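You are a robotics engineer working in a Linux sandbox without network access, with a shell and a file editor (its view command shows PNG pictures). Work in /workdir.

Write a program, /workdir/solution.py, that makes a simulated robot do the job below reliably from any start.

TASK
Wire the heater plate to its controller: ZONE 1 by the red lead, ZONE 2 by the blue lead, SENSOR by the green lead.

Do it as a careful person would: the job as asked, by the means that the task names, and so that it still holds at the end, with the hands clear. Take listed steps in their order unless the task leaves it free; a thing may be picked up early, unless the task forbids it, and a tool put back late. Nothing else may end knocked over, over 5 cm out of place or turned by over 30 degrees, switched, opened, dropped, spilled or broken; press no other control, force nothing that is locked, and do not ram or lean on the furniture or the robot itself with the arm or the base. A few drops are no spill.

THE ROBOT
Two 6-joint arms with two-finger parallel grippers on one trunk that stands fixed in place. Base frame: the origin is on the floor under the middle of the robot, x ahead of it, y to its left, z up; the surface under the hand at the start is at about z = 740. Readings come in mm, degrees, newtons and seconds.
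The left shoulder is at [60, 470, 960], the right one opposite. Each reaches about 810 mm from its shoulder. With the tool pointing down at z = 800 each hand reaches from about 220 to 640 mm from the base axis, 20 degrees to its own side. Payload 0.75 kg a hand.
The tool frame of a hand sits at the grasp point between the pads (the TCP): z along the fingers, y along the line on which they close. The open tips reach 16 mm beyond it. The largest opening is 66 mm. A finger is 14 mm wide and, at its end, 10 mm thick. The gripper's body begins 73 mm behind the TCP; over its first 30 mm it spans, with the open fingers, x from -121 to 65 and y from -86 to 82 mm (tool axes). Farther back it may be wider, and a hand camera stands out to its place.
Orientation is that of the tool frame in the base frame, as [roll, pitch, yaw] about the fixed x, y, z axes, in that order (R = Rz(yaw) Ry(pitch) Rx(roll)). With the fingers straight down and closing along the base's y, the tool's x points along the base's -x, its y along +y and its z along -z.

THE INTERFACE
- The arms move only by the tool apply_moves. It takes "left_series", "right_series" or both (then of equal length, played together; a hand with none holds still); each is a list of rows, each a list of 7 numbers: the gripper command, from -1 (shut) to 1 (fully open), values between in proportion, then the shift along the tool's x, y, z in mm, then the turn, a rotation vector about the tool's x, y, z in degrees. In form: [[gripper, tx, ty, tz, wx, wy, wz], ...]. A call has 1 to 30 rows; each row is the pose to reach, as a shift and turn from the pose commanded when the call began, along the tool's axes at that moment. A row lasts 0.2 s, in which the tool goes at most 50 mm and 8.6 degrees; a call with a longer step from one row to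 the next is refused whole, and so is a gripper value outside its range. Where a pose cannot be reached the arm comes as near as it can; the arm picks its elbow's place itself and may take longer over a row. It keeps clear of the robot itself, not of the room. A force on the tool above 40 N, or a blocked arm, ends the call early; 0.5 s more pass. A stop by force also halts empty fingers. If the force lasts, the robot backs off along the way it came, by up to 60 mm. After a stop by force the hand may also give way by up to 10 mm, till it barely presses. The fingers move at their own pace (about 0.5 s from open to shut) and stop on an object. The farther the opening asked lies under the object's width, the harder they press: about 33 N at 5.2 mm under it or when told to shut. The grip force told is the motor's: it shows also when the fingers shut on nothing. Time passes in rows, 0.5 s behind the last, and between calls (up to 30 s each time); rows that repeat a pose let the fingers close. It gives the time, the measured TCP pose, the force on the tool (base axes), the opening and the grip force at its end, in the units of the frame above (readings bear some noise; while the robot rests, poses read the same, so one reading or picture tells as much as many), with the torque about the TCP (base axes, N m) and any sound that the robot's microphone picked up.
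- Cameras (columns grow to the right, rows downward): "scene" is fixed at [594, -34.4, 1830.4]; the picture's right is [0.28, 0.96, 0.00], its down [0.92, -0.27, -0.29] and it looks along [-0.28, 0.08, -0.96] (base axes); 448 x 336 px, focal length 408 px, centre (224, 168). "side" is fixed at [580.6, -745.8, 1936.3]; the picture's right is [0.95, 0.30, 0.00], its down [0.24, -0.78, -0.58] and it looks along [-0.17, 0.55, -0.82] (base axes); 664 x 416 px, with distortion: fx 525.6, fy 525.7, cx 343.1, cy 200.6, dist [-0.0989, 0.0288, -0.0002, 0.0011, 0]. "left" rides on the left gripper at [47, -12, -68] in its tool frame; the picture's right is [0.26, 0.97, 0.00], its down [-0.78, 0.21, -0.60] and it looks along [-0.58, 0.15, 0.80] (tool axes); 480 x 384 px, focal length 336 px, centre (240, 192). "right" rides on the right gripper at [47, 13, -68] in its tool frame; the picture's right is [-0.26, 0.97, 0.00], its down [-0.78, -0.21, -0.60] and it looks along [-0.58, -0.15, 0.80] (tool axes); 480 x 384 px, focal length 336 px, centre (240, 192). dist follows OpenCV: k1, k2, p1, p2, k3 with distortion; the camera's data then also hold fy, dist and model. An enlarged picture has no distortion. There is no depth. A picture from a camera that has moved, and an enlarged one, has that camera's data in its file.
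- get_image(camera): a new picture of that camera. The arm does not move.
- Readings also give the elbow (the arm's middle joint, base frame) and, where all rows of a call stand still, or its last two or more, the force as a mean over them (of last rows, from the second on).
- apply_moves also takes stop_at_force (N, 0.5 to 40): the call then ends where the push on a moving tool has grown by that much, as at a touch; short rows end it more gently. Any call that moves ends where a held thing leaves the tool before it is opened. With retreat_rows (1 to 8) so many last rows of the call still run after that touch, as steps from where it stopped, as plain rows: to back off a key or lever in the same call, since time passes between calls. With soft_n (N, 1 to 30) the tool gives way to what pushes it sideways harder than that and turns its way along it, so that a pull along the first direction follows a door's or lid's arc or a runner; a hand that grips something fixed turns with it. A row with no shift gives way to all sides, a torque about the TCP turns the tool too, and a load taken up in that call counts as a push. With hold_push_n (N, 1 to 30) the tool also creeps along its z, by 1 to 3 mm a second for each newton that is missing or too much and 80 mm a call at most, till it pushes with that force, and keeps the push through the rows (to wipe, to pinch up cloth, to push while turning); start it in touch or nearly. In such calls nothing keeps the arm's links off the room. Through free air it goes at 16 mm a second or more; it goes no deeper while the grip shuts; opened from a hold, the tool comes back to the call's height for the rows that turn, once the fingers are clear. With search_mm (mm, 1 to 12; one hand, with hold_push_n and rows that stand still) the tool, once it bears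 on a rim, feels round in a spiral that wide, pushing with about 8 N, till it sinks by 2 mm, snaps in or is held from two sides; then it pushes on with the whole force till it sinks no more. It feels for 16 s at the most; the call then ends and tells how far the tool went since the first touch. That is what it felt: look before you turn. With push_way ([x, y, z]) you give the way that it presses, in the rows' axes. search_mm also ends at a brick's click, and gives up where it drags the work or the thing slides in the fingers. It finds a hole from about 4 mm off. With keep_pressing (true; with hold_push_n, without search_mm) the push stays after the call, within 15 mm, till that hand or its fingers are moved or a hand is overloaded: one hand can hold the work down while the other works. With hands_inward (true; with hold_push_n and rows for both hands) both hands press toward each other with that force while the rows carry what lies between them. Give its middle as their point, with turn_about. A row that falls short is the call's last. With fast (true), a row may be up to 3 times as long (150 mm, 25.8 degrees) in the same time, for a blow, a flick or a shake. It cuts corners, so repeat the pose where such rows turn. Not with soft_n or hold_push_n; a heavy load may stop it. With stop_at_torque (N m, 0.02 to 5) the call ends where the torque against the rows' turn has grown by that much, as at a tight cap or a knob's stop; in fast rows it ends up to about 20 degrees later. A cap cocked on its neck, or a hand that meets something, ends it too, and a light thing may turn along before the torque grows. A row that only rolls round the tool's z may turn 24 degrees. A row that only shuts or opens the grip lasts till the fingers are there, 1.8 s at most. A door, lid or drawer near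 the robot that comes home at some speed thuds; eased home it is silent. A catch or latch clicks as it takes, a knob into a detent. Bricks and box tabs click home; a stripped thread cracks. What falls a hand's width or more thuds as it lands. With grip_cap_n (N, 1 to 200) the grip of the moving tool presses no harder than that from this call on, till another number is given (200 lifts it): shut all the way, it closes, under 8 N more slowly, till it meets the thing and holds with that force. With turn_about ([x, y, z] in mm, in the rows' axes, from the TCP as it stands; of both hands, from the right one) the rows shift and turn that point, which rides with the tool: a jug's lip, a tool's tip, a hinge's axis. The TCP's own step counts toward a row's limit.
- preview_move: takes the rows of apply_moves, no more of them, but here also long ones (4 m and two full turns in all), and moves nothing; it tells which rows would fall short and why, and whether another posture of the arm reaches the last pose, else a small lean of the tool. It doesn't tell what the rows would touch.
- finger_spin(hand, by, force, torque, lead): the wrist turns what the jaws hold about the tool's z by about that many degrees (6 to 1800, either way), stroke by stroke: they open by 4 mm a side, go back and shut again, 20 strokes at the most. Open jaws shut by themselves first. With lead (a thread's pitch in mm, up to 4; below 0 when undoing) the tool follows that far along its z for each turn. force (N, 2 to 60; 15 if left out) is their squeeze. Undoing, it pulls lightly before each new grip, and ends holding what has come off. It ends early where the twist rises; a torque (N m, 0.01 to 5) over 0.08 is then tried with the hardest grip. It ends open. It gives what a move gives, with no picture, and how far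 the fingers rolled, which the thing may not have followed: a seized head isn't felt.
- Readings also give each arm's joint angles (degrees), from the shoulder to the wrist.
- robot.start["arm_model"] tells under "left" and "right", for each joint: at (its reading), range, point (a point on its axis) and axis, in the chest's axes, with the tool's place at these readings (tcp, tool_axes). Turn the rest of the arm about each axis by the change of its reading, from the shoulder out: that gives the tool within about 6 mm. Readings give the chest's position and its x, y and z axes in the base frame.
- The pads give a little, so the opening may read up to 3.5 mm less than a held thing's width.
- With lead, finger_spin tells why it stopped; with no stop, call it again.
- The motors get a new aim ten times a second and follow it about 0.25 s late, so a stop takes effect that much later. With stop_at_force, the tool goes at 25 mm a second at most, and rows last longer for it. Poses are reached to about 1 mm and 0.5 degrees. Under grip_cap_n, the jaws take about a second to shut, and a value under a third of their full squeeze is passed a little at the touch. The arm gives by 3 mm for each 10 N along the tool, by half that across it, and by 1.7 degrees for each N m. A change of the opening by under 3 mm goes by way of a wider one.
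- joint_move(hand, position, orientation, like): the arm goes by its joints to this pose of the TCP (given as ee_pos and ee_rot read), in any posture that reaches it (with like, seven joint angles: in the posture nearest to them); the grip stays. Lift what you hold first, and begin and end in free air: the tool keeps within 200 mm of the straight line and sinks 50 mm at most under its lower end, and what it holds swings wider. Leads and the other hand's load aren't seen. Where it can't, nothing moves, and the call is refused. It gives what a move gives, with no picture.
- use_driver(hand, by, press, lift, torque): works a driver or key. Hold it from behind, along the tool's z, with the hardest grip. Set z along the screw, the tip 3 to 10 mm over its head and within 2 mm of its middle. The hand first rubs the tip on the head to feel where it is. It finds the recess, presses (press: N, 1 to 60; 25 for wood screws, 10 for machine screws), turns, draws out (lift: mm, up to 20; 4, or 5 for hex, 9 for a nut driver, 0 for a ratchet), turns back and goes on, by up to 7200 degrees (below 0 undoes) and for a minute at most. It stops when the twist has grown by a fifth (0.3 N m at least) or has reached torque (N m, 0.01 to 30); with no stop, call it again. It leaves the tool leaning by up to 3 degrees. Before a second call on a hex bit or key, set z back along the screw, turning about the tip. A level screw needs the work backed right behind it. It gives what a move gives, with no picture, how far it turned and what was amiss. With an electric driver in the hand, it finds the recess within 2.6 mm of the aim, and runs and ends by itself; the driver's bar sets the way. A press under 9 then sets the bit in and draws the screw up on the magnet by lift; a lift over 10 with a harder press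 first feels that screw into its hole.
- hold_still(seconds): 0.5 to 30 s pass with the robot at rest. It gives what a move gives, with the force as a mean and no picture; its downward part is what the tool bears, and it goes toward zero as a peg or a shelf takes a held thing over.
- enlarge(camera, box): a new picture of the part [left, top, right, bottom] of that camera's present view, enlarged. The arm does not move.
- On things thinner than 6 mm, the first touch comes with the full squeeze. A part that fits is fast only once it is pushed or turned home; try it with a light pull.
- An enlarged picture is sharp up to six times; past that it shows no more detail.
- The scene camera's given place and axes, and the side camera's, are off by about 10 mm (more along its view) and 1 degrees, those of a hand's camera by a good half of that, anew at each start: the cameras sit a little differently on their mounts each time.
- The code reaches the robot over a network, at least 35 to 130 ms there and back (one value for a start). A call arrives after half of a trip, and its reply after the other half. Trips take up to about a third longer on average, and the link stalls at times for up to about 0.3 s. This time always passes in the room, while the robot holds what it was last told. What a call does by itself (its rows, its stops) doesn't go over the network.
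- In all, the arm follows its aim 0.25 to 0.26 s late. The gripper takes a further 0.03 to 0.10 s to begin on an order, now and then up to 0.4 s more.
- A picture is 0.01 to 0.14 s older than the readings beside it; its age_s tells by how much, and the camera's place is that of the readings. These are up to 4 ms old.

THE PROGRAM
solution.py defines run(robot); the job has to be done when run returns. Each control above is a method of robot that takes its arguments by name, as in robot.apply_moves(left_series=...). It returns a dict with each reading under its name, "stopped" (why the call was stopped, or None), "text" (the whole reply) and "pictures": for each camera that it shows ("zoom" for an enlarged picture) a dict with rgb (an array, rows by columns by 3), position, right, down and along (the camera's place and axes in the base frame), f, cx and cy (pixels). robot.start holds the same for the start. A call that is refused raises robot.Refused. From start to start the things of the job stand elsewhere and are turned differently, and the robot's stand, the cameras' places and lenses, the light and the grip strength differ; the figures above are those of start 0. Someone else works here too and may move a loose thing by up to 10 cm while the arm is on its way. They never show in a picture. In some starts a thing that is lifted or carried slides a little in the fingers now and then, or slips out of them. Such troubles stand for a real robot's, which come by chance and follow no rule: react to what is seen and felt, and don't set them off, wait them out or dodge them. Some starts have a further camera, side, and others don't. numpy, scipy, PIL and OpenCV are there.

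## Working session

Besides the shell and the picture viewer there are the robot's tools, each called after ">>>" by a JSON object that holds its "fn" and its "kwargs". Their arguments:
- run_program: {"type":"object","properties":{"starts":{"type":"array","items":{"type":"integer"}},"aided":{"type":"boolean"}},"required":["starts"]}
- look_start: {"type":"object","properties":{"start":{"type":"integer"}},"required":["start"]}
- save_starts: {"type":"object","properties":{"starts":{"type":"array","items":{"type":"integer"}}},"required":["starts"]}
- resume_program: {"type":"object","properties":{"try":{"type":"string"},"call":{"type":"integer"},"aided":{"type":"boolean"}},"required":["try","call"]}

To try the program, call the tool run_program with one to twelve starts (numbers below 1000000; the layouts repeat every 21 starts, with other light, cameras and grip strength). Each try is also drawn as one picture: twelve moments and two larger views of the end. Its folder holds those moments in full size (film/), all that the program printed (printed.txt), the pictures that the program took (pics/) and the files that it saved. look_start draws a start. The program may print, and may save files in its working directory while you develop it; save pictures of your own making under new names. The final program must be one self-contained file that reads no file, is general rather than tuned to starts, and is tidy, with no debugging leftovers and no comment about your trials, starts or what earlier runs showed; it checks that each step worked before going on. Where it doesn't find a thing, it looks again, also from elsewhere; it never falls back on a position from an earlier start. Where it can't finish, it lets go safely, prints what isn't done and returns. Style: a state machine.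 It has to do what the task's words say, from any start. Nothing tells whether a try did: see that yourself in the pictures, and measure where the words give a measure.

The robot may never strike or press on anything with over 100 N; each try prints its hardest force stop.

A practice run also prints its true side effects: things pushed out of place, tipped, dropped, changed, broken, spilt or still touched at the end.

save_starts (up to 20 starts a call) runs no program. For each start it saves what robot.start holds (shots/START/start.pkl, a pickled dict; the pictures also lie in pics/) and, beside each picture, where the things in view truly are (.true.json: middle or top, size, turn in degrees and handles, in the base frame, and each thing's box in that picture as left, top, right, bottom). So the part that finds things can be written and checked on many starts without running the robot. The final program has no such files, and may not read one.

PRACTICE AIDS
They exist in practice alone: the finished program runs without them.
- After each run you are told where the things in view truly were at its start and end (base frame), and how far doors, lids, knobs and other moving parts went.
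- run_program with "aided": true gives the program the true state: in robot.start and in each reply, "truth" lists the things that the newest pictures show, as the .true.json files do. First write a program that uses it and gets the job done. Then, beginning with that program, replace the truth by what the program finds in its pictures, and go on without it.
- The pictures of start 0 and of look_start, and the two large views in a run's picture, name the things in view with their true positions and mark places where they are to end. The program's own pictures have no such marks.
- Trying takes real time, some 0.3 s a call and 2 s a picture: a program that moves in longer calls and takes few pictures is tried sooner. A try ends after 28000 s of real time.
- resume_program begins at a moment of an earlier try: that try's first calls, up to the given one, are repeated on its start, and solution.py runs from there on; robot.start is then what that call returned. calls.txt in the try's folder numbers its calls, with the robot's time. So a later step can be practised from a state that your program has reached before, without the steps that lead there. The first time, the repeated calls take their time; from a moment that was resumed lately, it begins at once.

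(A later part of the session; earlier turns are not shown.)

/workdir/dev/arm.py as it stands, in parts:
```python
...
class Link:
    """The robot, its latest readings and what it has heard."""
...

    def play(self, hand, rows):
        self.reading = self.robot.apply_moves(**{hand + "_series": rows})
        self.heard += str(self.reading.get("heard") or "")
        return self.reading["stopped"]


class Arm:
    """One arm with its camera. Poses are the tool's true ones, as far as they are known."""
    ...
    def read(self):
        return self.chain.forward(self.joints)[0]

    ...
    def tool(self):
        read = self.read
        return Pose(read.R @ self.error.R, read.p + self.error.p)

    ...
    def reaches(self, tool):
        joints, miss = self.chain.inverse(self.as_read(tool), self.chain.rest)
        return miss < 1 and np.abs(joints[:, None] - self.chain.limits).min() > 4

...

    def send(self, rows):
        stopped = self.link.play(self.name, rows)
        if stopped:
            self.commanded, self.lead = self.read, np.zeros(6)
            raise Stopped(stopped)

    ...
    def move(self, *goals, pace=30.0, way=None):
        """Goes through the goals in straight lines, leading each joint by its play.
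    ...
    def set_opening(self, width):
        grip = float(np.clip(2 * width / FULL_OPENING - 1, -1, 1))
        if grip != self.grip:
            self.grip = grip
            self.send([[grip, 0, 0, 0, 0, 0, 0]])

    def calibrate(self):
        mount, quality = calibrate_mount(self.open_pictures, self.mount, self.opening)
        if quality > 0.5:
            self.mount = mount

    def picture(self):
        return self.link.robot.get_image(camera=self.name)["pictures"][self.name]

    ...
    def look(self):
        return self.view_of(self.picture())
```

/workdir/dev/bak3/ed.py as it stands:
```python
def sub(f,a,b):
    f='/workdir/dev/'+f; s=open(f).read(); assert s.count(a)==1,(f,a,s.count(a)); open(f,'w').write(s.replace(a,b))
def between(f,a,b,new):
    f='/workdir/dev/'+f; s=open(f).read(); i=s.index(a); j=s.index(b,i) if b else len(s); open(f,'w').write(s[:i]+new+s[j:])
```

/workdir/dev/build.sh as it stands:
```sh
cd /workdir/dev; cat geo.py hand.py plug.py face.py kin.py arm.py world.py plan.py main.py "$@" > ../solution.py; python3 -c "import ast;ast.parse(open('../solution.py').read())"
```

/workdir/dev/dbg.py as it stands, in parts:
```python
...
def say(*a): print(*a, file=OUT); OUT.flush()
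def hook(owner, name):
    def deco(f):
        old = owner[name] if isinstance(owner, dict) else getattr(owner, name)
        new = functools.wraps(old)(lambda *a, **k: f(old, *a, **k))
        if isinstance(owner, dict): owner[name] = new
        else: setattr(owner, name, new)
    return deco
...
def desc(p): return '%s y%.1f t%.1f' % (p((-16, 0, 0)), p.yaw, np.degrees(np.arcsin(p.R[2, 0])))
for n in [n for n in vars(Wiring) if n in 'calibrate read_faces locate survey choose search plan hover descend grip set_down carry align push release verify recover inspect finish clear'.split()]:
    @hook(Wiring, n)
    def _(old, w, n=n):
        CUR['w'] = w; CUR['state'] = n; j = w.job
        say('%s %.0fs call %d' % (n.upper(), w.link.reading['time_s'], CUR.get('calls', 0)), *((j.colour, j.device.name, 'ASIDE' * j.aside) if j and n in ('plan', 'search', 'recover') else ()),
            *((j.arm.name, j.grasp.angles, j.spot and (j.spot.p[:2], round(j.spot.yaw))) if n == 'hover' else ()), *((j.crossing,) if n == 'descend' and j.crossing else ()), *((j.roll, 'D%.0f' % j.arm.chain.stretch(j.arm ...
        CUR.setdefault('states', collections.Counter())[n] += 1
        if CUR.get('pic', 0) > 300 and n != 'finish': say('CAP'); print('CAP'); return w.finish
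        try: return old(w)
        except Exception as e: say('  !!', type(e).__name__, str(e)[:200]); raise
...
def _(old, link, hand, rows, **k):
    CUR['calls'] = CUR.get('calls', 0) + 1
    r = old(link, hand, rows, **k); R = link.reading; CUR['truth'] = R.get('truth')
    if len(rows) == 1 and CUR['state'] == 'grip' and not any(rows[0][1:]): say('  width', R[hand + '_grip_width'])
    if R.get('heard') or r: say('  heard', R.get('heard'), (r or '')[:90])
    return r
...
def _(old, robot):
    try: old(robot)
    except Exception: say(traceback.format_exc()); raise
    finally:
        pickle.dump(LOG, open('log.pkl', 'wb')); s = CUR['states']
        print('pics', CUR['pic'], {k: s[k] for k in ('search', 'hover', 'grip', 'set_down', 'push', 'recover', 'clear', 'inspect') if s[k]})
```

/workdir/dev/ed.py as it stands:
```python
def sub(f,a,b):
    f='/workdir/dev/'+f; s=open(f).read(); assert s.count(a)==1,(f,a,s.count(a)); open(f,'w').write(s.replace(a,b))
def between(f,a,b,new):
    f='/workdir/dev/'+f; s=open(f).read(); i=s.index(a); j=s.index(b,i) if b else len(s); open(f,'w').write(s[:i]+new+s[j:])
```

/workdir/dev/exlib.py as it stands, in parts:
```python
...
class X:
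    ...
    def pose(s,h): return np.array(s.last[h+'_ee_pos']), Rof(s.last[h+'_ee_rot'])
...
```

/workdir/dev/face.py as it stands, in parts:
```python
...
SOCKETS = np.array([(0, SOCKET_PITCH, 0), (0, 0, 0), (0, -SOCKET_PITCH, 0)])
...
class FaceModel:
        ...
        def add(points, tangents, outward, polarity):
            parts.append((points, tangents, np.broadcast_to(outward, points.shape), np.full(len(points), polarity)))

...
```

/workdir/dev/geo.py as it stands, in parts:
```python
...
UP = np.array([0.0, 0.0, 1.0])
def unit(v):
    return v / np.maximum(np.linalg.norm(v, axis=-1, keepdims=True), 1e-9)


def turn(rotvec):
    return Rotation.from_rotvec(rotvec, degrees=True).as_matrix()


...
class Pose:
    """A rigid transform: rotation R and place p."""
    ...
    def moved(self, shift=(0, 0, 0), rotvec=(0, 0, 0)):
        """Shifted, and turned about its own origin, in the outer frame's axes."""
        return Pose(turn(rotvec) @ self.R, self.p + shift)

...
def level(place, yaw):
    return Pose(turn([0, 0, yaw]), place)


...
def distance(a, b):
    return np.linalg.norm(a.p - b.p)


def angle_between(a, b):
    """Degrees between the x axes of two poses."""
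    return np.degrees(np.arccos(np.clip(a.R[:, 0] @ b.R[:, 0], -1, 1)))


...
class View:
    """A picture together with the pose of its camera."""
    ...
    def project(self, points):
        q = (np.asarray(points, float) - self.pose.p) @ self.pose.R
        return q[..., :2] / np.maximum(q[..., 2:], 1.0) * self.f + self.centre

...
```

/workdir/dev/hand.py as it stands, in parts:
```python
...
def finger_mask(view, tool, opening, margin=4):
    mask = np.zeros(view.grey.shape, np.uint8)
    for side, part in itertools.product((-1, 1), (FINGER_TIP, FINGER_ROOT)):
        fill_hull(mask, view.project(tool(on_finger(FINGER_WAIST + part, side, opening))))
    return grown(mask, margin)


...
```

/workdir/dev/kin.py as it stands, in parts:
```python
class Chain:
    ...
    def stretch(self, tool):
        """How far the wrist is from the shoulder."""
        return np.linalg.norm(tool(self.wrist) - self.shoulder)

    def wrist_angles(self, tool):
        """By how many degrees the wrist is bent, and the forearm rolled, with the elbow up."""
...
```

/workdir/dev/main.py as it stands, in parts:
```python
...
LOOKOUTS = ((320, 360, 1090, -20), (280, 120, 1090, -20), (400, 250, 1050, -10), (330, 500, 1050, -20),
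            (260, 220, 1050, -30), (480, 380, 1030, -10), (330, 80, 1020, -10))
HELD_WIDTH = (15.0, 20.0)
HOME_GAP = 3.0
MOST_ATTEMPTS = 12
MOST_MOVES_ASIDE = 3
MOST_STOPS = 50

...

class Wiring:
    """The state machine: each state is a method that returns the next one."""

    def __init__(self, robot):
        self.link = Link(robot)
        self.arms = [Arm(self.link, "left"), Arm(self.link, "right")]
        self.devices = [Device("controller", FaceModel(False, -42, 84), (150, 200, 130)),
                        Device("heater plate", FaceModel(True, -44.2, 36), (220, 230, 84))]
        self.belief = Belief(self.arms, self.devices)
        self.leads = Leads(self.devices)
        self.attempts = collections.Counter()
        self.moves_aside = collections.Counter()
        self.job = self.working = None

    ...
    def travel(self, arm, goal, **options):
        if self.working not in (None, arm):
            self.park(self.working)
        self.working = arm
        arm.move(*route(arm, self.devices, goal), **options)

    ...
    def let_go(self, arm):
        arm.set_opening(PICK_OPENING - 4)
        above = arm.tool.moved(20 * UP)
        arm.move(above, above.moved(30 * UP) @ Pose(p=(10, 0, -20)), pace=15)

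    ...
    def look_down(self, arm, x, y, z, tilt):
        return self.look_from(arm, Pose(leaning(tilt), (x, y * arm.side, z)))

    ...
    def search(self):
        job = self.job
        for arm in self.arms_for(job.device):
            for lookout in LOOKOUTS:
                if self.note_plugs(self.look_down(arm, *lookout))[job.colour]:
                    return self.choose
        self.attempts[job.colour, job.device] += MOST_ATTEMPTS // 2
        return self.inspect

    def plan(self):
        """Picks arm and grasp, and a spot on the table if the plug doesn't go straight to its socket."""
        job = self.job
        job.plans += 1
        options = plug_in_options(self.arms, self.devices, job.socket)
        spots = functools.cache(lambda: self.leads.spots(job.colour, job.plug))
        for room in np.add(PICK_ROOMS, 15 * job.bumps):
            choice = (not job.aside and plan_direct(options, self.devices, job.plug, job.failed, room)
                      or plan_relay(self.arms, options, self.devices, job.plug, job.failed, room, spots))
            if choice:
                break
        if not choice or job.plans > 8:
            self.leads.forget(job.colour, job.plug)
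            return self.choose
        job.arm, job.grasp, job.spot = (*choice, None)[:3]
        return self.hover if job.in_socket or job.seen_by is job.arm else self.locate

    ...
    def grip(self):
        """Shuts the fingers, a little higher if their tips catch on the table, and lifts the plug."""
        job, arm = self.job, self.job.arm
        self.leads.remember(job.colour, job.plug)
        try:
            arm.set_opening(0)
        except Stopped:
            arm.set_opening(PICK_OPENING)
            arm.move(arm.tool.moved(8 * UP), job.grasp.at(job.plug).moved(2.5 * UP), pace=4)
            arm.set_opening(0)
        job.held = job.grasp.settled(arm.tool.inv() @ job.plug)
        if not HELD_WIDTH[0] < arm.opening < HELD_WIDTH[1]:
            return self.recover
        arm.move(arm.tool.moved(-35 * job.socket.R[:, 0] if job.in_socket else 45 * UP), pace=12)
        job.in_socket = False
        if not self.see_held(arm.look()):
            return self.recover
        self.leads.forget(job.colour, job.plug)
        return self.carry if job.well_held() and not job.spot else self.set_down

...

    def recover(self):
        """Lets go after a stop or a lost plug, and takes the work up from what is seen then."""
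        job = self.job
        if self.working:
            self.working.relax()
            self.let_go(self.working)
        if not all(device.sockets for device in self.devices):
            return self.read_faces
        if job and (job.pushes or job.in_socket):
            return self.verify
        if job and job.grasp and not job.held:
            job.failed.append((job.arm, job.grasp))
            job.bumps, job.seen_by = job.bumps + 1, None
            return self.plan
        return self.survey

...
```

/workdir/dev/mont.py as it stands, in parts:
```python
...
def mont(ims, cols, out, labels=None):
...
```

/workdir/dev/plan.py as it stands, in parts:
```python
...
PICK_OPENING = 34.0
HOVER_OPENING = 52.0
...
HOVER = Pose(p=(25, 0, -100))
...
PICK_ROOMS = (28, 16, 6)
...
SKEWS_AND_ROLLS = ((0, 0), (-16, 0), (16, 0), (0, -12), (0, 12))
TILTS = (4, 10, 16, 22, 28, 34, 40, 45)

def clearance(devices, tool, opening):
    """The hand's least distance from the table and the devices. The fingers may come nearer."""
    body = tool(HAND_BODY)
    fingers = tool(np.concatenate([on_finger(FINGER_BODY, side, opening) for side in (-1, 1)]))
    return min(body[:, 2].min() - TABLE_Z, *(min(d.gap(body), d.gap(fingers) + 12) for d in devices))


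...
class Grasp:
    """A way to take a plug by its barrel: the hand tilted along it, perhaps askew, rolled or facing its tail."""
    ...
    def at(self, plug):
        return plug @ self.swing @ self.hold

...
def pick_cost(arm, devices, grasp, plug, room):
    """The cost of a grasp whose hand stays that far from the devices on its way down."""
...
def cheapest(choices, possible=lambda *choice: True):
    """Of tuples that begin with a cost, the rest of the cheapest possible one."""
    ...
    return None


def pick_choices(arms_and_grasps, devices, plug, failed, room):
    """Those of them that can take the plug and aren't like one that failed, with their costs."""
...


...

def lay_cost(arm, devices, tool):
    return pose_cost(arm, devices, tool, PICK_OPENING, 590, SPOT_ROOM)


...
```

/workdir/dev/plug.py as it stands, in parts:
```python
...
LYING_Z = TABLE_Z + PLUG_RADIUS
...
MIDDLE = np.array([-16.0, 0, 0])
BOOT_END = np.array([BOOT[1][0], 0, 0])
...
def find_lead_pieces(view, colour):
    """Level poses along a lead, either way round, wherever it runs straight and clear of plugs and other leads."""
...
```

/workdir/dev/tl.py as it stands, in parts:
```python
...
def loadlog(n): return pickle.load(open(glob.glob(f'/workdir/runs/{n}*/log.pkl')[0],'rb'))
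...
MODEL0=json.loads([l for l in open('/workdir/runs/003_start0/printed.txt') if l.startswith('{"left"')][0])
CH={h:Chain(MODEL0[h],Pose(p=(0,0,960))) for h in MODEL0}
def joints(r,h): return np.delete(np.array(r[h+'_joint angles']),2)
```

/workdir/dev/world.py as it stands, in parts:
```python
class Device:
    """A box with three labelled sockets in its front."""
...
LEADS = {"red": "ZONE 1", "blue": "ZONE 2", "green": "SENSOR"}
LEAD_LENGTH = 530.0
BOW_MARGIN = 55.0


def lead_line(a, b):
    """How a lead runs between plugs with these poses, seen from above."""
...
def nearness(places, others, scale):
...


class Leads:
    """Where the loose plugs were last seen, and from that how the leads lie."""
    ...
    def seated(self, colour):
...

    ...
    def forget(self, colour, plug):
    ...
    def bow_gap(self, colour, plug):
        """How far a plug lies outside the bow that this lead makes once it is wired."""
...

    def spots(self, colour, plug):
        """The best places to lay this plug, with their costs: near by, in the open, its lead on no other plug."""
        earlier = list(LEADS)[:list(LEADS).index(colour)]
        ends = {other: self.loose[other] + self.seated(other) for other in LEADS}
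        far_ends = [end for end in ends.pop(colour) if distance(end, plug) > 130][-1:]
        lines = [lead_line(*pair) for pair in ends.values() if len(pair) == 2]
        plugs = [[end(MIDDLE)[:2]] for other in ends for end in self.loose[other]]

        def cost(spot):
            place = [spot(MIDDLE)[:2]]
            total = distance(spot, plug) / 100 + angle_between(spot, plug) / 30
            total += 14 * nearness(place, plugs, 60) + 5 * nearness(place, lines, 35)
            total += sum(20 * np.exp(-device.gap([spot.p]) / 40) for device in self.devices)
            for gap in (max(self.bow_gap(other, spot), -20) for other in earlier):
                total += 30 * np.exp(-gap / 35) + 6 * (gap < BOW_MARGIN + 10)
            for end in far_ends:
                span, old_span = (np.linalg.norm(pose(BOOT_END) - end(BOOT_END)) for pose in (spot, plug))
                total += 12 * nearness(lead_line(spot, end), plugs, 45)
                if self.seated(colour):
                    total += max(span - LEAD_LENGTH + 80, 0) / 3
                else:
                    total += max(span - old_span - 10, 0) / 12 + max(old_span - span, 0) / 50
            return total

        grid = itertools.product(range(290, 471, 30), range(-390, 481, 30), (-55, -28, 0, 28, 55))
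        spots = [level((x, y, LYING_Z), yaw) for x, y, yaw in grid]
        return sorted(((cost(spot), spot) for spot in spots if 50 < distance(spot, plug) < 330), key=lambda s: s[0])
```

View /workdir/dev/v.png

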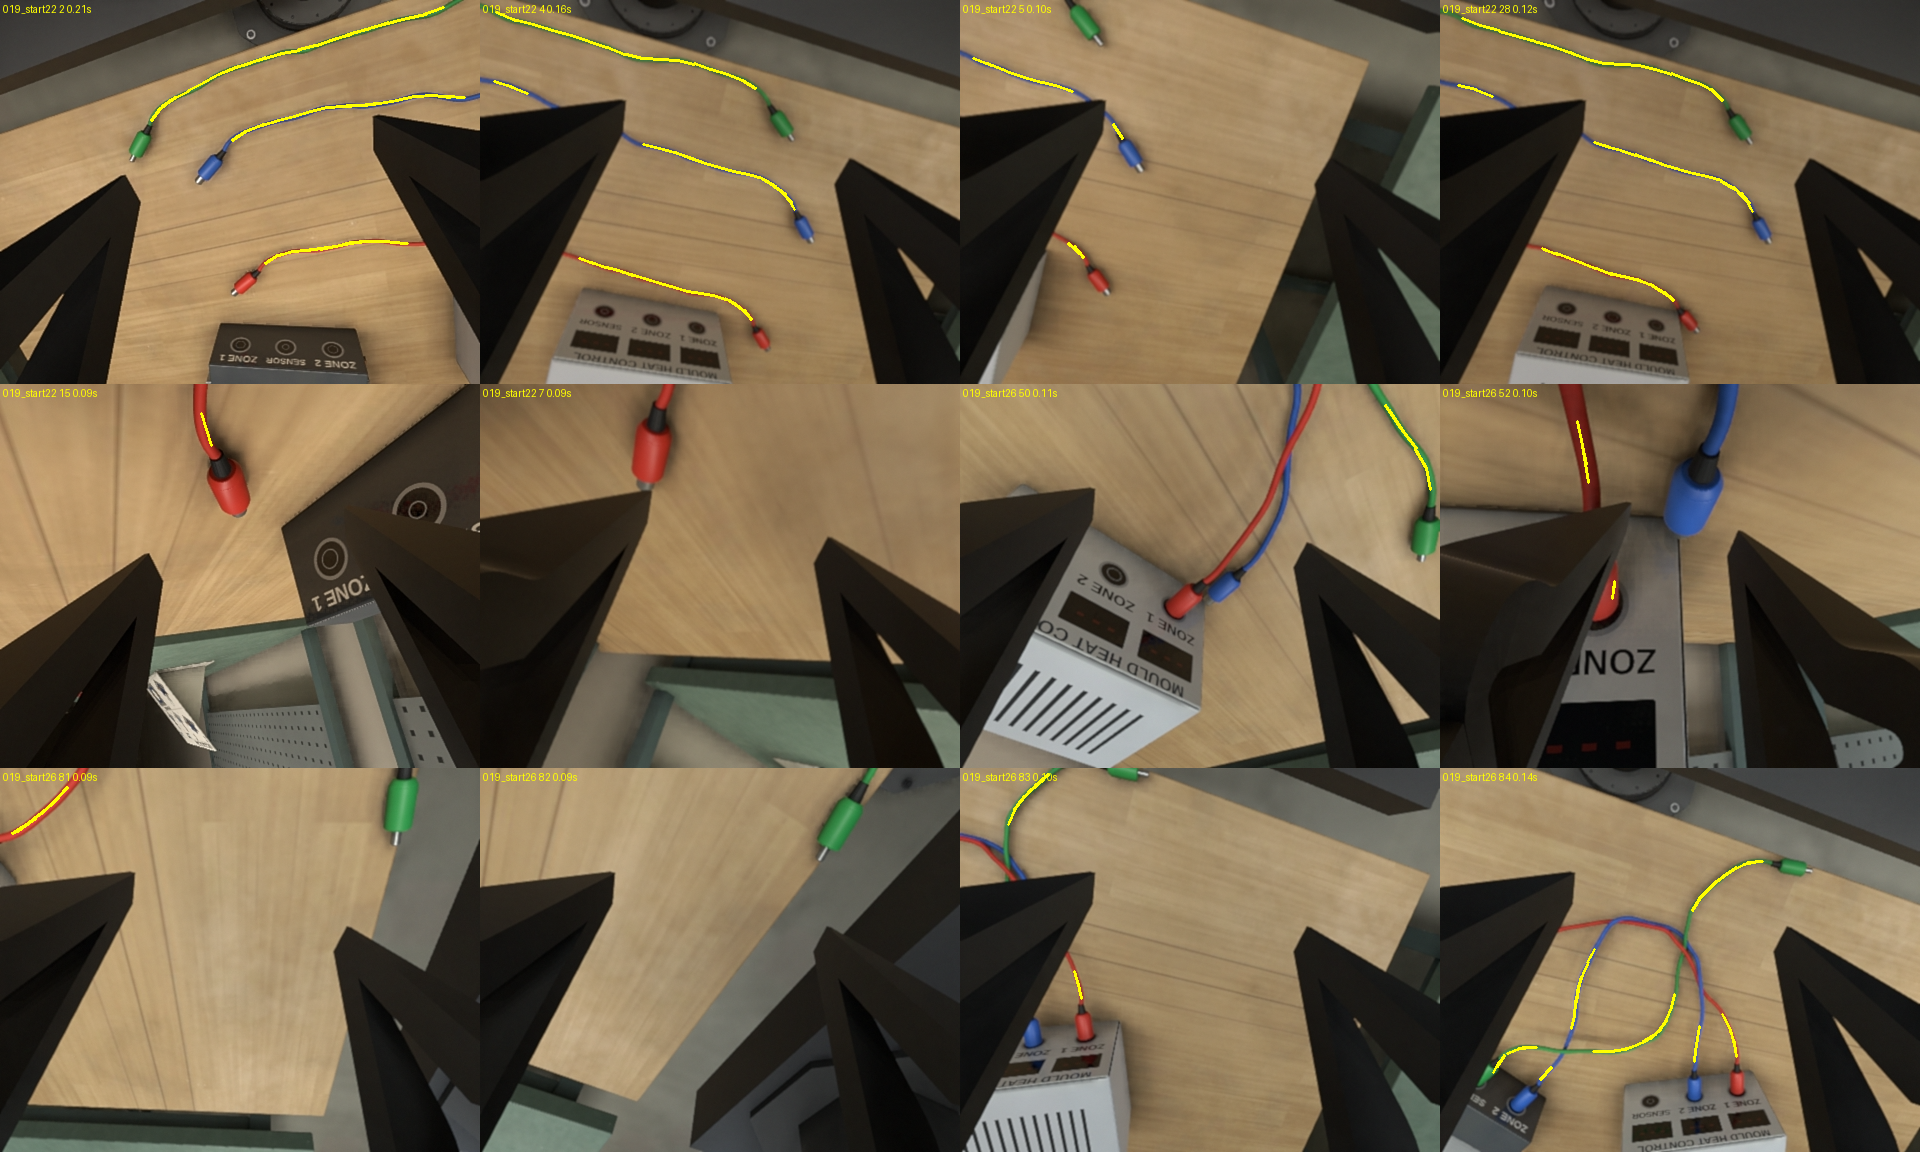

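```bash
cd /workdir/dev; cat > e40.py <<'E'
from ed import *
sub('arm.py','''    def play(self, hand, rows):
        self.reading = self.robot.apply_moves(**{hand + "_series": rows})''','''    def play(self, hand, rows, **options):
        self.reading = self.robot.apply_moves(**{hand + "_series": rows}, **options)''')
sub('arm.py','''    def send(self, rows):
        stopped = self.link.play(self.name, rows)''','''    def send(self, rows, **options):
        stopped = self.link.play(self.name, rows, **options)''')
sub('arm.py','''    def calibrate(self):''','''    def pinch(self):
        """Sinks till the fingertips bear lightly on the table, and shuts them there."""
        grips, self.grip = [self.grip] * 14 + [-1.0] * 4, -1.0
        self.send([[grip, 0, 0, 0, 0, 0, 0] for grip in grips], hold_push_n=3)

    def calibrate(self):''')
between('world.py','    def spots(self, colour, plug):',None,'''    def laying_cost(self, colour, plug):
        """A function that rates new poses for this plug: best near by, in the open, its lead on no other plug."""
        earlier = list(LEADS)[:list(LEADS).index(colour)]
        ends = {other: self.loose[other] + self.seated(other) for other in LEADS}
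        far_ends = [end for end in ends.pop(colour) if distance(end, plug) > 130][-1:]
        lines = [lead_line(*pair) for pair in ends.values() if len(pair) == 2]
        plugs = [[end(MIDDLE)[:2]] for other in ends for end in self.loose[other]]

        def cost(spot):
            place = [spot(MIDDLE)[:2]]
            total = distance(spot, plug) / 100 + angle_between(spot, plug) / 30
            total += 14 * nearness(place, plugs, 60) + 5 * nearness(place, lines, 35)
            total += sum(20 * np.exp(-device.gap([spot.p]) / 40) for device in self.devices)
            for gap in (max(self.bow_gap(other, spot), -20) for other in earlier):
                total += 30 * np.exp(-gap / 35) + 6 * (gap < BOW_MARGIN + 10)
            for end in far_ends:
                span, old_span = (np.linalg.norm(pose(BOOT_END) - end(BOOT_END)) for pose in (spot, plug))
                total += 12 * nearness(lead_line(spot, end), plugs, 45)
                if self.seated(colour):
                    total += max(span - LEAD_LENGTH + 80, 0) / 3
                else:
                    total += max(span - old_span - 10, 0) / 12 + max(old_span - span, 0) / 50
            return total

        return cost

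    def spots(self, colour, plug):
        """The places to lay this plug, with their costs, best first."""
        cost = self.laying_cost(colour, plug)
        grid = itertools.product(range(OPEN_X[0], OPEN_X[1] + 1, 30), range(OPEN_Y[0], OPEN_Y[1] + 1, 30), (-55, -28, 0, 28, 55))
        spots = [level((x, y, LYING_Z), yaw) for x, y, yaw in grid]
        return sorted(((cost(spot), spot) for spot in spots if 50 < distance(spot, plug) < 330), key=lambda s: s[0])

    def hidden_end(self, colour, pieces):
        """Where a plug that isn't seen should be: past that piece of its lead that is farthest from the other end."""
        other = (self.seated(colour) + self.loose[colour] + pieces)[0]
        return max((piece @ Pose(p=(70, 0, 0)) for piece in pieces), key=lambda end: distance(end, other))

    def hauls(self, colour, plug, piece):
        """The shifts of a piece of the lead that draw its plug into the open, with their costs."""
        length, toward = distance(piece, plug), unit(plug.p - piece.p)
        stiffness = np.exp(-(length / 170) ** 2)
        for size, heading in itertools.product((70, 130), range(0, 360, 20)):
            shift = level((0, 0, 0), heading)((size, 0, 0))
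            end = plug.moved(stiffness * shift + (1 - stiffness) * min(shift @ toward, 0) * toward)
            outside = np.linalg.norm(end.p[:2] - np.clip(end.p[:2], *np.transpose([OPEN_X, OPEN_Y])))
            taut = sum(max(distance(piece.moved(shift), socket) + length - LEAD_LENGTH - 40, 0) for socket in self.seated(colour))
            yield outside / 3 + taut / 3 + length / 60 + max(60 - distance(end, plug), 0) / 3, end, shift
''')
sub('world.py','BOW_MARGIN = 55.0\n','BOW_MARGIN = 55.0\nOPEN_X, OPEN_Y = (290, 470), (-390, 480)\n')
E
python3 e40.py; grep -n "def hauls" -A14 world.py | head -5
```

```text
169:    def hauls(self, colour, plug, piece):
170-        """The shifts of a piece of the lead that draw its plug into the open, with their costs."""
171-        length, toward = distance(piece, plug), unit(plug.p - piece.p)
172-        stiffness = np.exp(-(length / 170) ** 2)
173-        for size, heading in itertools.product((70, 130), range(0, 360, 20)):
```

```bash
cd /workdir/dev; cat > e41.py <<'E'
from ed import *
between('world.py','    def hauls(self, colour, plug, piece):',None,'''    def hauls(self, colour, plug, piece):
        """Shifts of a piece of the lead, with their costs, best first: those that draw its plug into the open."""
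        cost, length, toward = self.laying_cost(colour, plug), distance(piece, plug), unit(plug.p - piece.p)
        stiffness, ways = np.exp(-(length / 170) ** 2), []
        for size, heading in itertools.product((70, 130), range(0, 360, 20)):
            shift = size * turn([0, 0, heading])[:, 0]
            end = plug.moved(stiffness * shift + (1 - stiffness) * min(shift @ toward, 0) * toward)
            outside = np.linalg.norm(end.p[:2] - np.clip(end.p[:2], *np.transpose([OPEN_X, OPEN_Y])))
            taut = [max(distance(piece.moved(shift), socket) + length - LEAD_LENGTH, 0) for socket in self.seated(colour)]
            ways.append((cost(end) + length / 60 + (outside + sum(taut) + max(60 - distance(end, plug), 0)) / 3, shift))
        return sorted(ways, key=lambda way: way[0])
''')
sub('plan.py','''def lay_cost(arm''','''def plan_haul(arms, devices, pieces, shifts):
    """An arm, a grasp, one of the pieces of lead, and one of that piece's shifts."""
    choices = []
    for piece in pieces:
        picks = pick_choices(itertools.product(arms, map(Grasp, TILTS[:3:2])), devices, piece, [], PICK_ROOMS[0])
        for (pick, arm, grasp), (cost, shift) in itertools.product(picks, shifts(piece)[:8] if picks else []):
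            total = cost + (pick + lay_cost(arm, devices, grasp.at(piece.moved(shift)))) / 2
            choices.append((total, arm, grasp, piece, shift))
    return cheapest(choices, lambda arm, grasp, piece, shift: all(arm.reaches(grasp.at(p)) for p in (piece, piece.moved(shift))))


def lay_cost(arm''')
sub('main.py','MOST_STOPS = 50','MOST_HAULS = 5\nMOST_STOPS = 50')
sub('main.py','HOME_GAP = 3.0','PINCHED_WIDTH = (0.8, 9.0)\nHOME_GAP = 3.0')
sub('main.py','''        self.attempts = collections.Counter()
        self.moves_aside = collections.Counter()
        self.job = self.working = None''','''        self.attempts, self.moves_aside, self.searches, self.hauls = (collections.Counter() for _ in range(4))
        self.job = self.working = None''')
sub('main.py','''class Wiring:''','''Haul = collections.namedtuple("Haul", "colour arm grasp piece shift")


class Wiring:''')
sub('main.py','self.job = self.working = None','self.job = self.haul = self.working = None')
sub('main.py','''        self.attempts[job.colour, job.device] += MOST_ATTEMPTS // 2
        return self.inspect
''','''        self.searches[job.colour] += 1
        return self.inspect if self.searches[job.colour] % 2 else self.find_lead
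''')
sub('main.py','''        if not choice or job.plans > 8:
            self.leads.forget(job.colour, job.plug)
            return self.choose
''','''        if not choice or job.plans > 7:
            self.leads.forget(job.colour, job.plug)
            return self.choose if job.aside else self.find_lead
''')
sub('main.py','''    def recover(self):''','''    def find_lead(self):
        """Where no hand gets at a plug, or it isn't seen, plans to draw it into the open by its lead."""
        job, self.job = self.job, None
        self.hauls[job.colour] += 1
        if self.hauls[job.colour] > MOST_HAULS:
            self.attempts[job.colour, job.device] = MOST_ATTEMPTS
            return self.choose
        pieces = [piece for arm in self.arms for lookout in LOOKOUTS[:2]
                  for piece in find_lead_pieces(self.look_down(arm, *lookout), job.colour)]
        plug = pieces and (job.plug or self.leads.hidden_end(job.colour, pieces))
        choice = plan_haul(self.arms, self.devices, pieces, functools.partial(self.leads.hauls, job.colour, plug))
        if not choice:
            return self.choose
        self.haul = Haul(job.colour, *choice)
        return self.pinch

    def pinch(self):
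        colour, arm, grasp, piece, _ = self.haul
        arm.set_opening(HOVER_OPENING)
        self.travel(arm, grasp.at(piece) @ HOVER)
        for rise in (50, 16):
            seen = [other for other in find_lead_pieces(arm.look(), colour)
                    if distance(other, piece) < 80 and angle_between(other, piece) < 40]
            if not seen:
                return self.survey
            piece = min(seen, key=lambda other: distance(other, piece))
            arm.set_opening(PICK_OPENING - 8)
            arm.move(grasp.at(piece).moved(rise * UP), pace=15)
        arm.pinch()
        arm.move(arm.tool.moved(30 * UP), pace=10)
        return self.draw if PINCHED_WIDTH[0] < arm.opening < PINCHED_WIDTH[1] else self.recover

    def draw(self):
        _, arm, grasp, piece, shift = self.haul
        self.travel(arm, grasp.at(piece).moved(shift + 15 * UP), pace=15)
        self.let_go(arm)
        return self.survey

    def recover(self):''')
sub('dbg.py',"inspect finish clear'","inspect finish find_lead pinch draw'")
sub('dbg.py',"'recover', 'clear', 'inspect')","'recover', 'find_lead', 'draw', 'inspect')")
sub('dbg.py',"        CUR.setdefault('states'","        if n in ('pinch', 'draw'): h = w.haul; say('  haul', h.colour, h.arm.name, h.grasp.angles, desc(h.piece), h.shift, 'opening', h.arm.opening, 'tool', h.arm.tool.p)\n        CUR.setdefault('states'")
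sub('dbg.py',"    if R.get('heard') or r:","    if k: say('  pinched', R[hand + '_grip_width'], R[hand + '_wrist_force'], R[hand + '_ee_pos'], R['text'][:400].replace(chr(10), ' | '))\n    if R.get('heard') or r:")
E
python3 e41.py; cat t23.py | head -40
```

```text
from tl import *
import time
for f in ('arm','world','plan'): exec(compile(open(f'{f}.py').read(),f,'exec'))
lay=pickle.load(open('lay.pkl','rb'))
class RB: pass
COL={'red':(255,60,60),'blue':(60,120,255),'green':(40,200,60)}
ims=[];LB=[]
extra={12:('blue','right'),20:('blue','right'),0:('green','right')}
for s,l in lay.items():
    r=RB(); r.start=pickle.load(open(f'/workdir/shots/{s}/start.pkl','rb')); r.start['arm_model']=MODEL0; link=Link(r)
    arms=[Arm(link,'left'),Arm(link,'right')]
    C=Device('c',None,(150,200,130)); H=Device('h',None,(220,230,84)); D=[C,H]
    C.pose=level(*l['heat controller'][:2]); H.pose=level(*l['heater plate'][:2])
    C.sockets=dict(zip(('red','blue','green'),SOCKETS)); H.sockets=dict(zip(('blue','green','red'),SOCKETS))
    L=Leads(D); pl={k:level(*v) for k,v in l['plugs'].items()}
    for (c,h),p in pl.items(): L.remember(c,p)
    im=np.full((270,450,3),40,np.uint8); px=lambda p:(int((560-p[1])*0.45),int((760-p[0])*0.45))
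    for d,w,dd in ((C,100,150),(H,110,220)): cv2.polylines(im,[np.array([px(d.pose(p)) for p in ((0,w,0),(dd,w,0),(dd,-w,0),(0,-w,0))])],True,(200,200,200))
    o=f'{s} '; t=time.time(); todo=[(extra[s][0],pl[extra[s]])] if s in extra else []
    n=0
    for k in range(4):
        todo=todo or L.under_bow('red')
        if not todo: break
        c,p=todo[0]; todo=[]; n+=1
        d=min(D,key=lambda d: distance(d.pose,p.moved((0,4*p.yaw,0))))
        ch=plan_relay(arms,plug_in_options(arms,D,d.socket(c)),D,p,[],28,lambda:L.spots(c,p))
        if not ch: o+=' NONE'; break
        cv2.line(im,px(p((8,0,0))),px(p((-40,0,0))),COL[c],2); cv2.arrowedLine(im,px(p.p),px(ch[2].p),(255,255,0),1)
        L.forget(c,p); L.remember(c,ch[2]); o+=f' {c} {d.name} {ch[0].name} {ch[1].angles} {ch[2].p[:2]} gap {L.bow_gap("red",ch[2]):.0f};'
    print(o,[(c,int(L.bow_gap('blue',p))) for c,p in L.under_bow('blue')],'%.1fs'%(time.time()-t))
    for c in LEADS:
        if c!='green': cv2.polylines(im,[np.array([px(p) for p in lead_line(C.socket(c),H.socket(c))])],False,COL[c],1)
        for e in L.loose[c]: cv2.line(im,px(e((8,0,0))),px(e((-40,0,0))),COL[c],7)
        cv2.polylines(im,[np.array([px(p) for p in lead_line(*L.loose[c])])],False,COL[c],2)
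    if n: ims.append(im); LB.append(s)
mont(ims,4,'v.png',LB)
```

```bash
cd /workdir/dev; python3 - <<'E'
from ed import *
sub('main.py','''        _, arm, grasp, piece, shift = self.haul
        self.travel(arm, grasp.at(piece).moved(shift + 15 * UP), pace=15)
''','''        arm = self.haul.arm
        self.travel(arm, arm.tool.moved(self.haul.shift - 15 * UP), pace=15)
''')
E
cat > t31.py <<'E'
from tl import *
import time
for f in ('arm','world','plan'): exec(compile(open(f'{f}.py').read(),f,'exec'))
class RB: pass
ims=[]
for run,s,ns,c,plug,seated in (('019_start22',22,(28,27),'red',level((588,249,LYING_Z),48),[(),('red',)]),('019_start22',22,(4,5,2,3),'red',level((607,305,LYING_Z),41),[(),()]),
        ('019_start26',26,(84,83),'green',level((225,305,LYING_Z),97),[('red','blue'),('red','blue','green')]),('019_start26',26,(84,83),'green',None,[('red','blue'),('red','blue','green')])):
    r=RB(); r.start=pickle.load(open(f'/workdir/shots/{s}/start.pkl','rb')); r.start['arm_model']=MODEL0; link=Link(r)
    arms=[Arm(link,'left'),Arm(link,'right')]
    C=Device('c',None,(150,200,130)); H=Device('h',None,(220,230,84)); D=[C,H]
    C.sockets=dict(zip(('red','blue','green'),SOCKETS)); H.sockets=dict(zip(('blue','green','red'),SOCKETS)); C.seated,H.seated=map(set,seated)
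    L=loadlog(run); pics={d['n']:d for k,h,d in L if k=='pic'}; pieces=[]; vs=[]
    for n in ns:
        a=pics[n]; v=View(a['picture'],Pose(*a['tool'])@Pose(*a['mount'])); v.hidden=finger_mask(v,Pose(*a['tool']),a['opening']); pieces+=find_lead_pieces(v,c); vs.append(v)
    C.pose,H.pose=[Pose(*f) for f in a['faces']]; LD=Leads(D); t=time.time()
    plug=plug or LD.hidden_end(c,pieces)
    ch=plan_haul(arms,D,pieces,functools.partial(LD.hauls,c,plug))
    print(len(pieces),plug.p,'%.1fs'%(time.time()-t),ch and (ch[0].name,ch[1].angles,ch[2].p,ch[2].yaw,ch[3]))
    v=vs[0]; im=v.picture['rgb'].copy()
    if ch: q=v.project([ch[2].p,ch[2].p+ch[3]]).astype(int); cv2.arrowedLine(im,tuple(q[0].tolist()),tuple(q[1].tolist()),(255,255,0),2)
    ims.append(im)
mont(ims,4,'v.png',list('abcd'))
E
python3 t31.py
```

```text
32 [588.  249.  749.5] 0.0s None
70 [607.  305.  749.5] 0.4s ('right', array([16,  0,  0,  0]), array([489.  , -38.92, 749.5 ]), np.float64(86.05299219648349), array([ -65.  , -112.58,    0.  ]))
58 [225.  305.  749.5] 3.4s ('left', array([4, 0, 0, 0]), array([300.06, 180.03, 749.5 ]), np.float64(-17.86128612366217), array([122.16,  44.46,   0.  ]))
58 [207.62 305.18 749.5 ] 3.3s ('left', array([4, 0, 0, 0]), array([274.16, 192.51, 749.5 ]), np.float64(-33.29946815809321), array([122.16,  44.46,   0.  ]))
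```

View /workdir/dev/v.png

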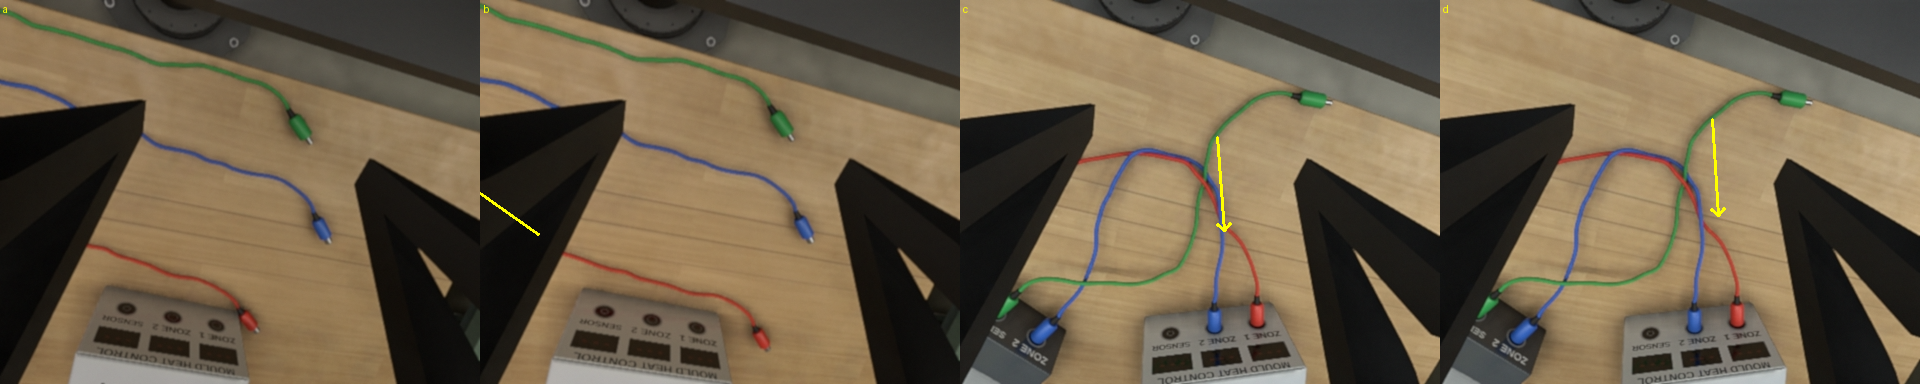

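```bash
cd /workdir/dev; python3 - <<'E'
from ed import *
between('plan.py','def plan_haul(','def lay_cost(','''def plan_haul(arms, devices, pieces, shifts):
    """An arm, a grasp, one of the pieces of lead, and one of that piece's shifts."""
    grasps, choices = list(itertools.starmap(Grasp, itertools.product(TILTS[::2], (0, -20, 20, -40, 40)))), []
    for piece in pieces:
        picks = pick_choices(itertools.product(arms, grasps), devices, piece, [], PICK_ROOMS[1])[:3]
        for (pick, arm, grasp), (cost, shift) in itertools.product(picks, shifts(piece)[:8] if picks else []):
            total = cost + (pick + lay_cost(arm, devices, grasp.at(piece.moved(shift)))) / 3
            choices.append((total, arm, grasp, piece, shift))
    return cheapest(choices, lambda arm, grasp, piece, shift: all(arm.reaches(grasp.at(p)) for p in (piece, piece.moved(shift))))


''')
sub('world.py','cost(end) + length / 60','cost(end) + length / 30')
sub('main.py','for rise in (50, 16):','for back in (45, 0):')
sub('main.py','''            arm.set_opening(PICK_OPENING - 8)
            arm.move(grasp.at(piece).moved(rise * UP), pace=15)
''','''            arm.set_opening(PICK_OPENING)
            arm.move(grasp.at(piece).moved(14 * UP) @ Pose(p=(0, 0, -back)), pace=15)
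''')
sub('arm.py','hold_push_n=3)','hold_push_n=3, push_way=(-self.tool.R[2]).tolist())')
E
python3 t31.py
```

```text
32 [588.  249.  749.5] 0.8s None
70 [607.  305.  749.5] 1.9s ('left', array([28, 20,  0,  0]), array([548.09, 265.66, 749.5 ]), np.float64(-131.695236913836), array([-130.,    0.,    0.]))
58 [225.  305.  749.5] 6.5s ('left', array([4, 0, 0, 0]), array([274.16, 192.51, 749.5 ]), np.float64(-33.29946815809321), array([122.16,  44.46,   0.  ]))
58 [207.62 305.18 749.5 ] 5.8s ('left', array([4, 0, 0, 0]), array([274.16, 192.51, 749.5 ]), np.float64(-33.29946815809321), array([122.16,  44.46,   0.  ]))
```

View /workdir/dev/v.png

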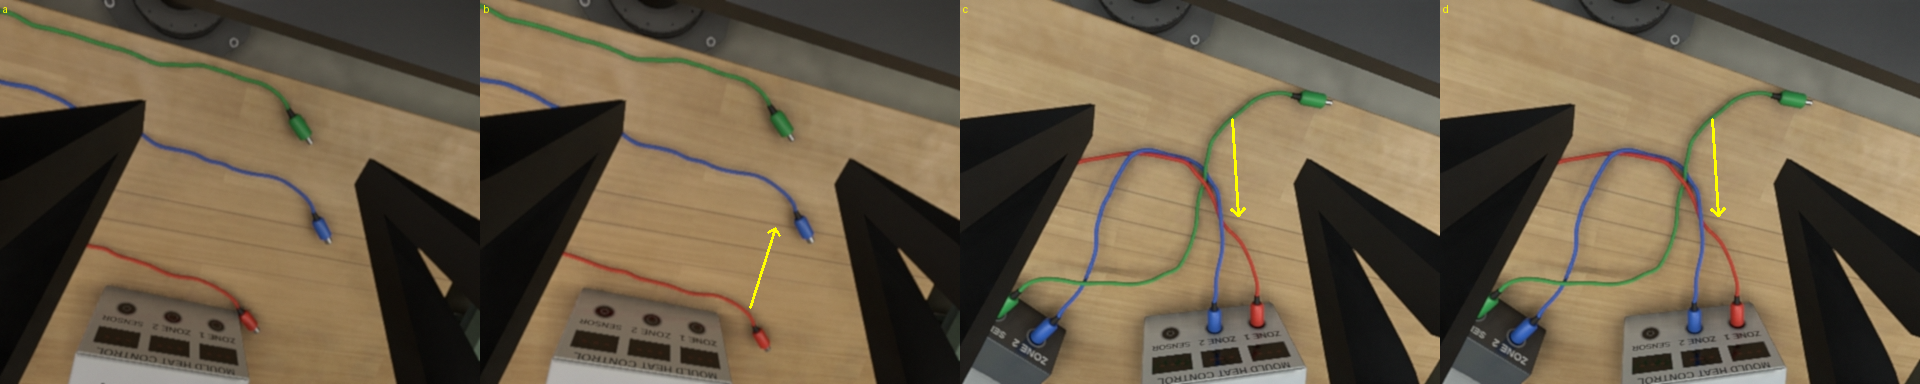

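```bash
cd /workdir/dev; cat > t32.py <<'E'
src=open('t31.py').read().split("    plug=plug or")[0].replace("for run,s,ns,c,plug,seated in (","for run,s,ns,c,plug,seated in (").replace("    r=RB()","    if ns!=(28,27): break\n    r=RB()")
exec(src)
print(C.pose.p,C.pose.yaw)
for p in pieces:
    best=[]
    for arm in arms:
        for t in (4,16,28,40,50):
            for sk in (0,-20,20,-40,40,-55,55):
                g=Grasp(t,sk); cl=min(clearance(D,g.at(p)@Pose(p=s*HOVER.p),34) for s in (0,.45,1))
                best.append((round(cl),arm.name,t,sk,round(pick_cost(arm,D,g,p,0),1),round(arm.chain.stretch(g.at(p))),arm.chain.wrist_angles(g.at(p)).round()))
    ok=[b for b in best if np.isfinite(b[4])]
    print(p.p[:2],round(p.yaw),round(C.gap([p.p])),max(ok,key=lambda b:b[0]) if ok else None)
E
python3 t32.py
```

```text
[563.53 122.17 784.48] -10.612392758902246
[510.23  21.42] 77 35 (30, 'right', 40, -20, np.float64(7.1), 521, array([17., 30.]))
[510.23  21.42] -103 35 None
[510.69  23.45] 77 34 (30, 'right', 40, -20, np.float64(7.0), 522, array([17., 30.]))
[510.69  23.45] -103 34 None
[514.18  41.22] 78 34 (28, 'right', 40, -55, np.float64(32.7), 550, array([30., 40.]))
[514.18  41.22] -102 34 None
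[518.01  60.34] 80 33 (21, 'left', 40, -55, np.float64(38.1), 590, array([71., 42.]))
[518.01  60.34] -100 33 (2, 'left', 28, 55, np.float64(33.0), 509, array([26.,  5.]))
[521.93  79.14] 76 33 (22, 'left', 40, -55, np.float64(35.2), 566, array([61., 45.]))
[521.93  79.14] -104 33 (8, 'left', 40, 55, np.float64(36.2), 468, array([10., 59.]))
[526.33  98.92] 77 32 (22, 'left', 40, -55, np.float64(34.2), 555, array([59., 46.]))
[526.33  98.92] -103 32 (9, 'left', 40, 55, np.float64(35.9), 460, array([10., 67.]))
[529.17 118.47] 87 33 (15, 'left', 40, -55, np.float64(35.7), 566, array([66., 44.]))
[529.17 118.47] -93 33 (9, 'left', 28, 55, np.float64(31.1), 480, array([21.,  4.]))
[530.39 138.72] 88 36 (10, 'left', 50, -55, np.float64(37.5), 556, array([68., 56.]))
[530.39 138.72] -92 36 (19, 'left', 40, 40, np.float64(18.8), 442, array([15., 80.]))
[532.12 157.22] 80 37 (18, 'left', 40, -55, np.float64(32.1), 521, array([53., 51.]))
[532.12 157.22] -100 37 (24, 'left', 40, 55, np.float64(35.2), 432, array([11., 90.]))
[527.31 102.51] 78 32 (21, 'left', 40, -55, np.float64(34.2), 555, array([59., 46.]))
[527.31 102.51] -102 32 (10, 'left', 40, 55, np.float64(36.1), 458, array([ 9., 68.]))
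[529.45 120.09] 88 33 (13, 'left', 40, -55, np.float64(36.0), 567, array([67., 44.]))
[529.45 120.09] -92 33 (9, 'left', 28, 55, np.float64(31.1), 479, array([21.,  3.]))
[530.56 139.44] 88 36 (11, 'left', 50, -55, np.float64(37.2), 555, array([67., 56.]))
[530.56 139.44] -92 36 (19, 'left', 40, 40, np.float64(18.7), 442, array([15., 80.]))
[533.03 160.52] 78 37 (21, 'left', 40, -55, np.float64(31.9), 515, array([51., 52.]))
[533.03 160.52] -102 37 (23, 'left', 40, 55, np.float64(34.2), 433, array([13., 87.]))
[539.21 181.14] 68 35 (26, 'left', 40, -55, np.float64(31.4), 482, array([39., 59.]))
[539.21 181.14] -112 35 (19, 'left', 40, 55, np.float64(31.7), 444, array([22., 75.]))
[546.71 197.14] 61 30 (26, 'left', 40, -55, np.float64(31.4), 460, array([31., 67.]))
[546.71 197.14] -119 30 (13, 'left', 40, 55, np.float64(31.6), 460, array([31., 67.]))
[550.77 203.63] 56 28 (26, 'left', 40, -55, np.float64(31.5), 450, array([26., 71.]))
[550.77 203.63] -124 28 (13, 'left', 40, 55, np.float64(31.6), 471, array([35., 63.]))
```

```bash
cd /workdir/dev; python3 - <<'E'
from ed import *
between('plan.py','def plan_haul(','def lay_cost(','''def plan_haul(arms, devices, pieces, shifts):
    """An arm, a grasp, one of the pieces of lead, and where the hand is to bring that."""
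    grasps, choices = [Grasp(*how) for how in itertools.product(TILTS[::2], PINCH_SKEWS)], []
    for piece in pieces:
        picks = pick_choices(itertools.product(arms, grasps), devices, piece, [], PICK_ROOMS[1])[:2]
        for (pick, arm, grasp), (cost, shift) in itertools.product(picks, shifts(piece) if picks else []):
            goal = Grasp(min(grasp.tilt, 16), grasp.angles[1]).at(piece.moved(shift))
            choices.append((cost + (pick + lay_cost(arm, devices, goal)) / 3, arm, grasp, piece, goal))
    return cheapest(choices, lambda arm, grasp, piece, goal: arm.reaches(grasp.at(piece)) and arm.reaches(goal))


''')
sub('plan.py','TILTS = (4,','PINCH_SKEWS = (0, -20, 20, -40, 40, -55, 55)\nTILTS = (4,')
sub('world.py','''with their costs, best first: those that draw its plug into the open."""
        cost, length, toward = self.laying_cost(colour, plug), distance(piece, plug), unit(plug.p - piece.p)
        stiffness, ways = np.exp(-(length / 170) ** 2), []''','''with their costs: low for those that draw its plug into the open."""
        cost, length, toward = self.laying_cost(colour, plug), distance(piece, plug), unit(plug.p - piece.p)
        stiffness = np.exp(-(length / 170) ** 2)''')
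sub('world.py','''            ways.append((cost(end) + length / 30 + (outside + sum(taut) + max(60 - distance(end, plug), 0)) / 3, shift))
        return sorted(ways, key=lambda way: way[0])
''','''            yield cost(end) + length / 30 + (outside + sum(taut) + max(60 - distance(end, plug), 0)) / 3, shift
''')
sub('main.py','"colour arm grasp piece shift"','"colour arm grasp piece goal"')
sub('main.py','''        arm = self.haul.arm
        self.travel(arm, arm.tool.moved(self.haul.shift - 15 * UP), pace=15)
''','''        _, arm, grasp, piece, goal = self.haul
        self.travel(arm, goal.moved(arm.tool.p - grasp.at(piece).p - 15 * UP), pace=15)
''')
sub('dbg.py','h.shift,','h.goal.p - h.piece.p,')
sub('t31.py','ch[2].yaw,ch[3]))','ch[2].yaw,ch[3].p))')
sub('t31.py','ch[2].p+ch[3]]','ch[3].p]')
E
python3 t31.py
```

```text
32 [588.  249.  749.5] 1.4s ('left', array([ 40, -40,   0,   0]), array([550.77, 203.63, 749.5 ]), np.float64(56.117736050637895), array([417.76, 144.99, 759.86]))
70 [607.  305.  749.5] 4.2s ('left', array([ 40, -20,   0,   0]), array([548.09, 265.66, 749.5 ]), np.float64(48.30476308616404), array([405.6 , 252.52, 759.86]))
58 [225.  305.  749.5] 6.8s ('left', array([4, 0, 0, 0]), array([274.16, 192.51, 749.5 ]), np.float64(-33.29946815809321), array([383.78, 245.22, 758.96]))
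58 [207.62 305.18 749.5 ] 6.6s ('left', array([4, 0, 0, 0]), array([274.16, 192.51, 749.5 ]), np.float64(-33.29946815809321), array([383.78, 245.22, 758.96]))
```

```bash
cd /workdir/dev; cat > force.py <<'E'

@hook(Wiring, 'plan')
def _(old, w):
    j = w.job; key = (j.colour, j.device.name)
    if not j.aside and not j.in_socket and key not in CUR.setdefault('forced', set()):
        CUR['forced'].add(key); say('FORCED', key); w.leads.forget(j.colour, j.plug); return w.find_lead
    return old(w)
E
sh build.sh dbg.py force.py
```

```text
(no output)
```

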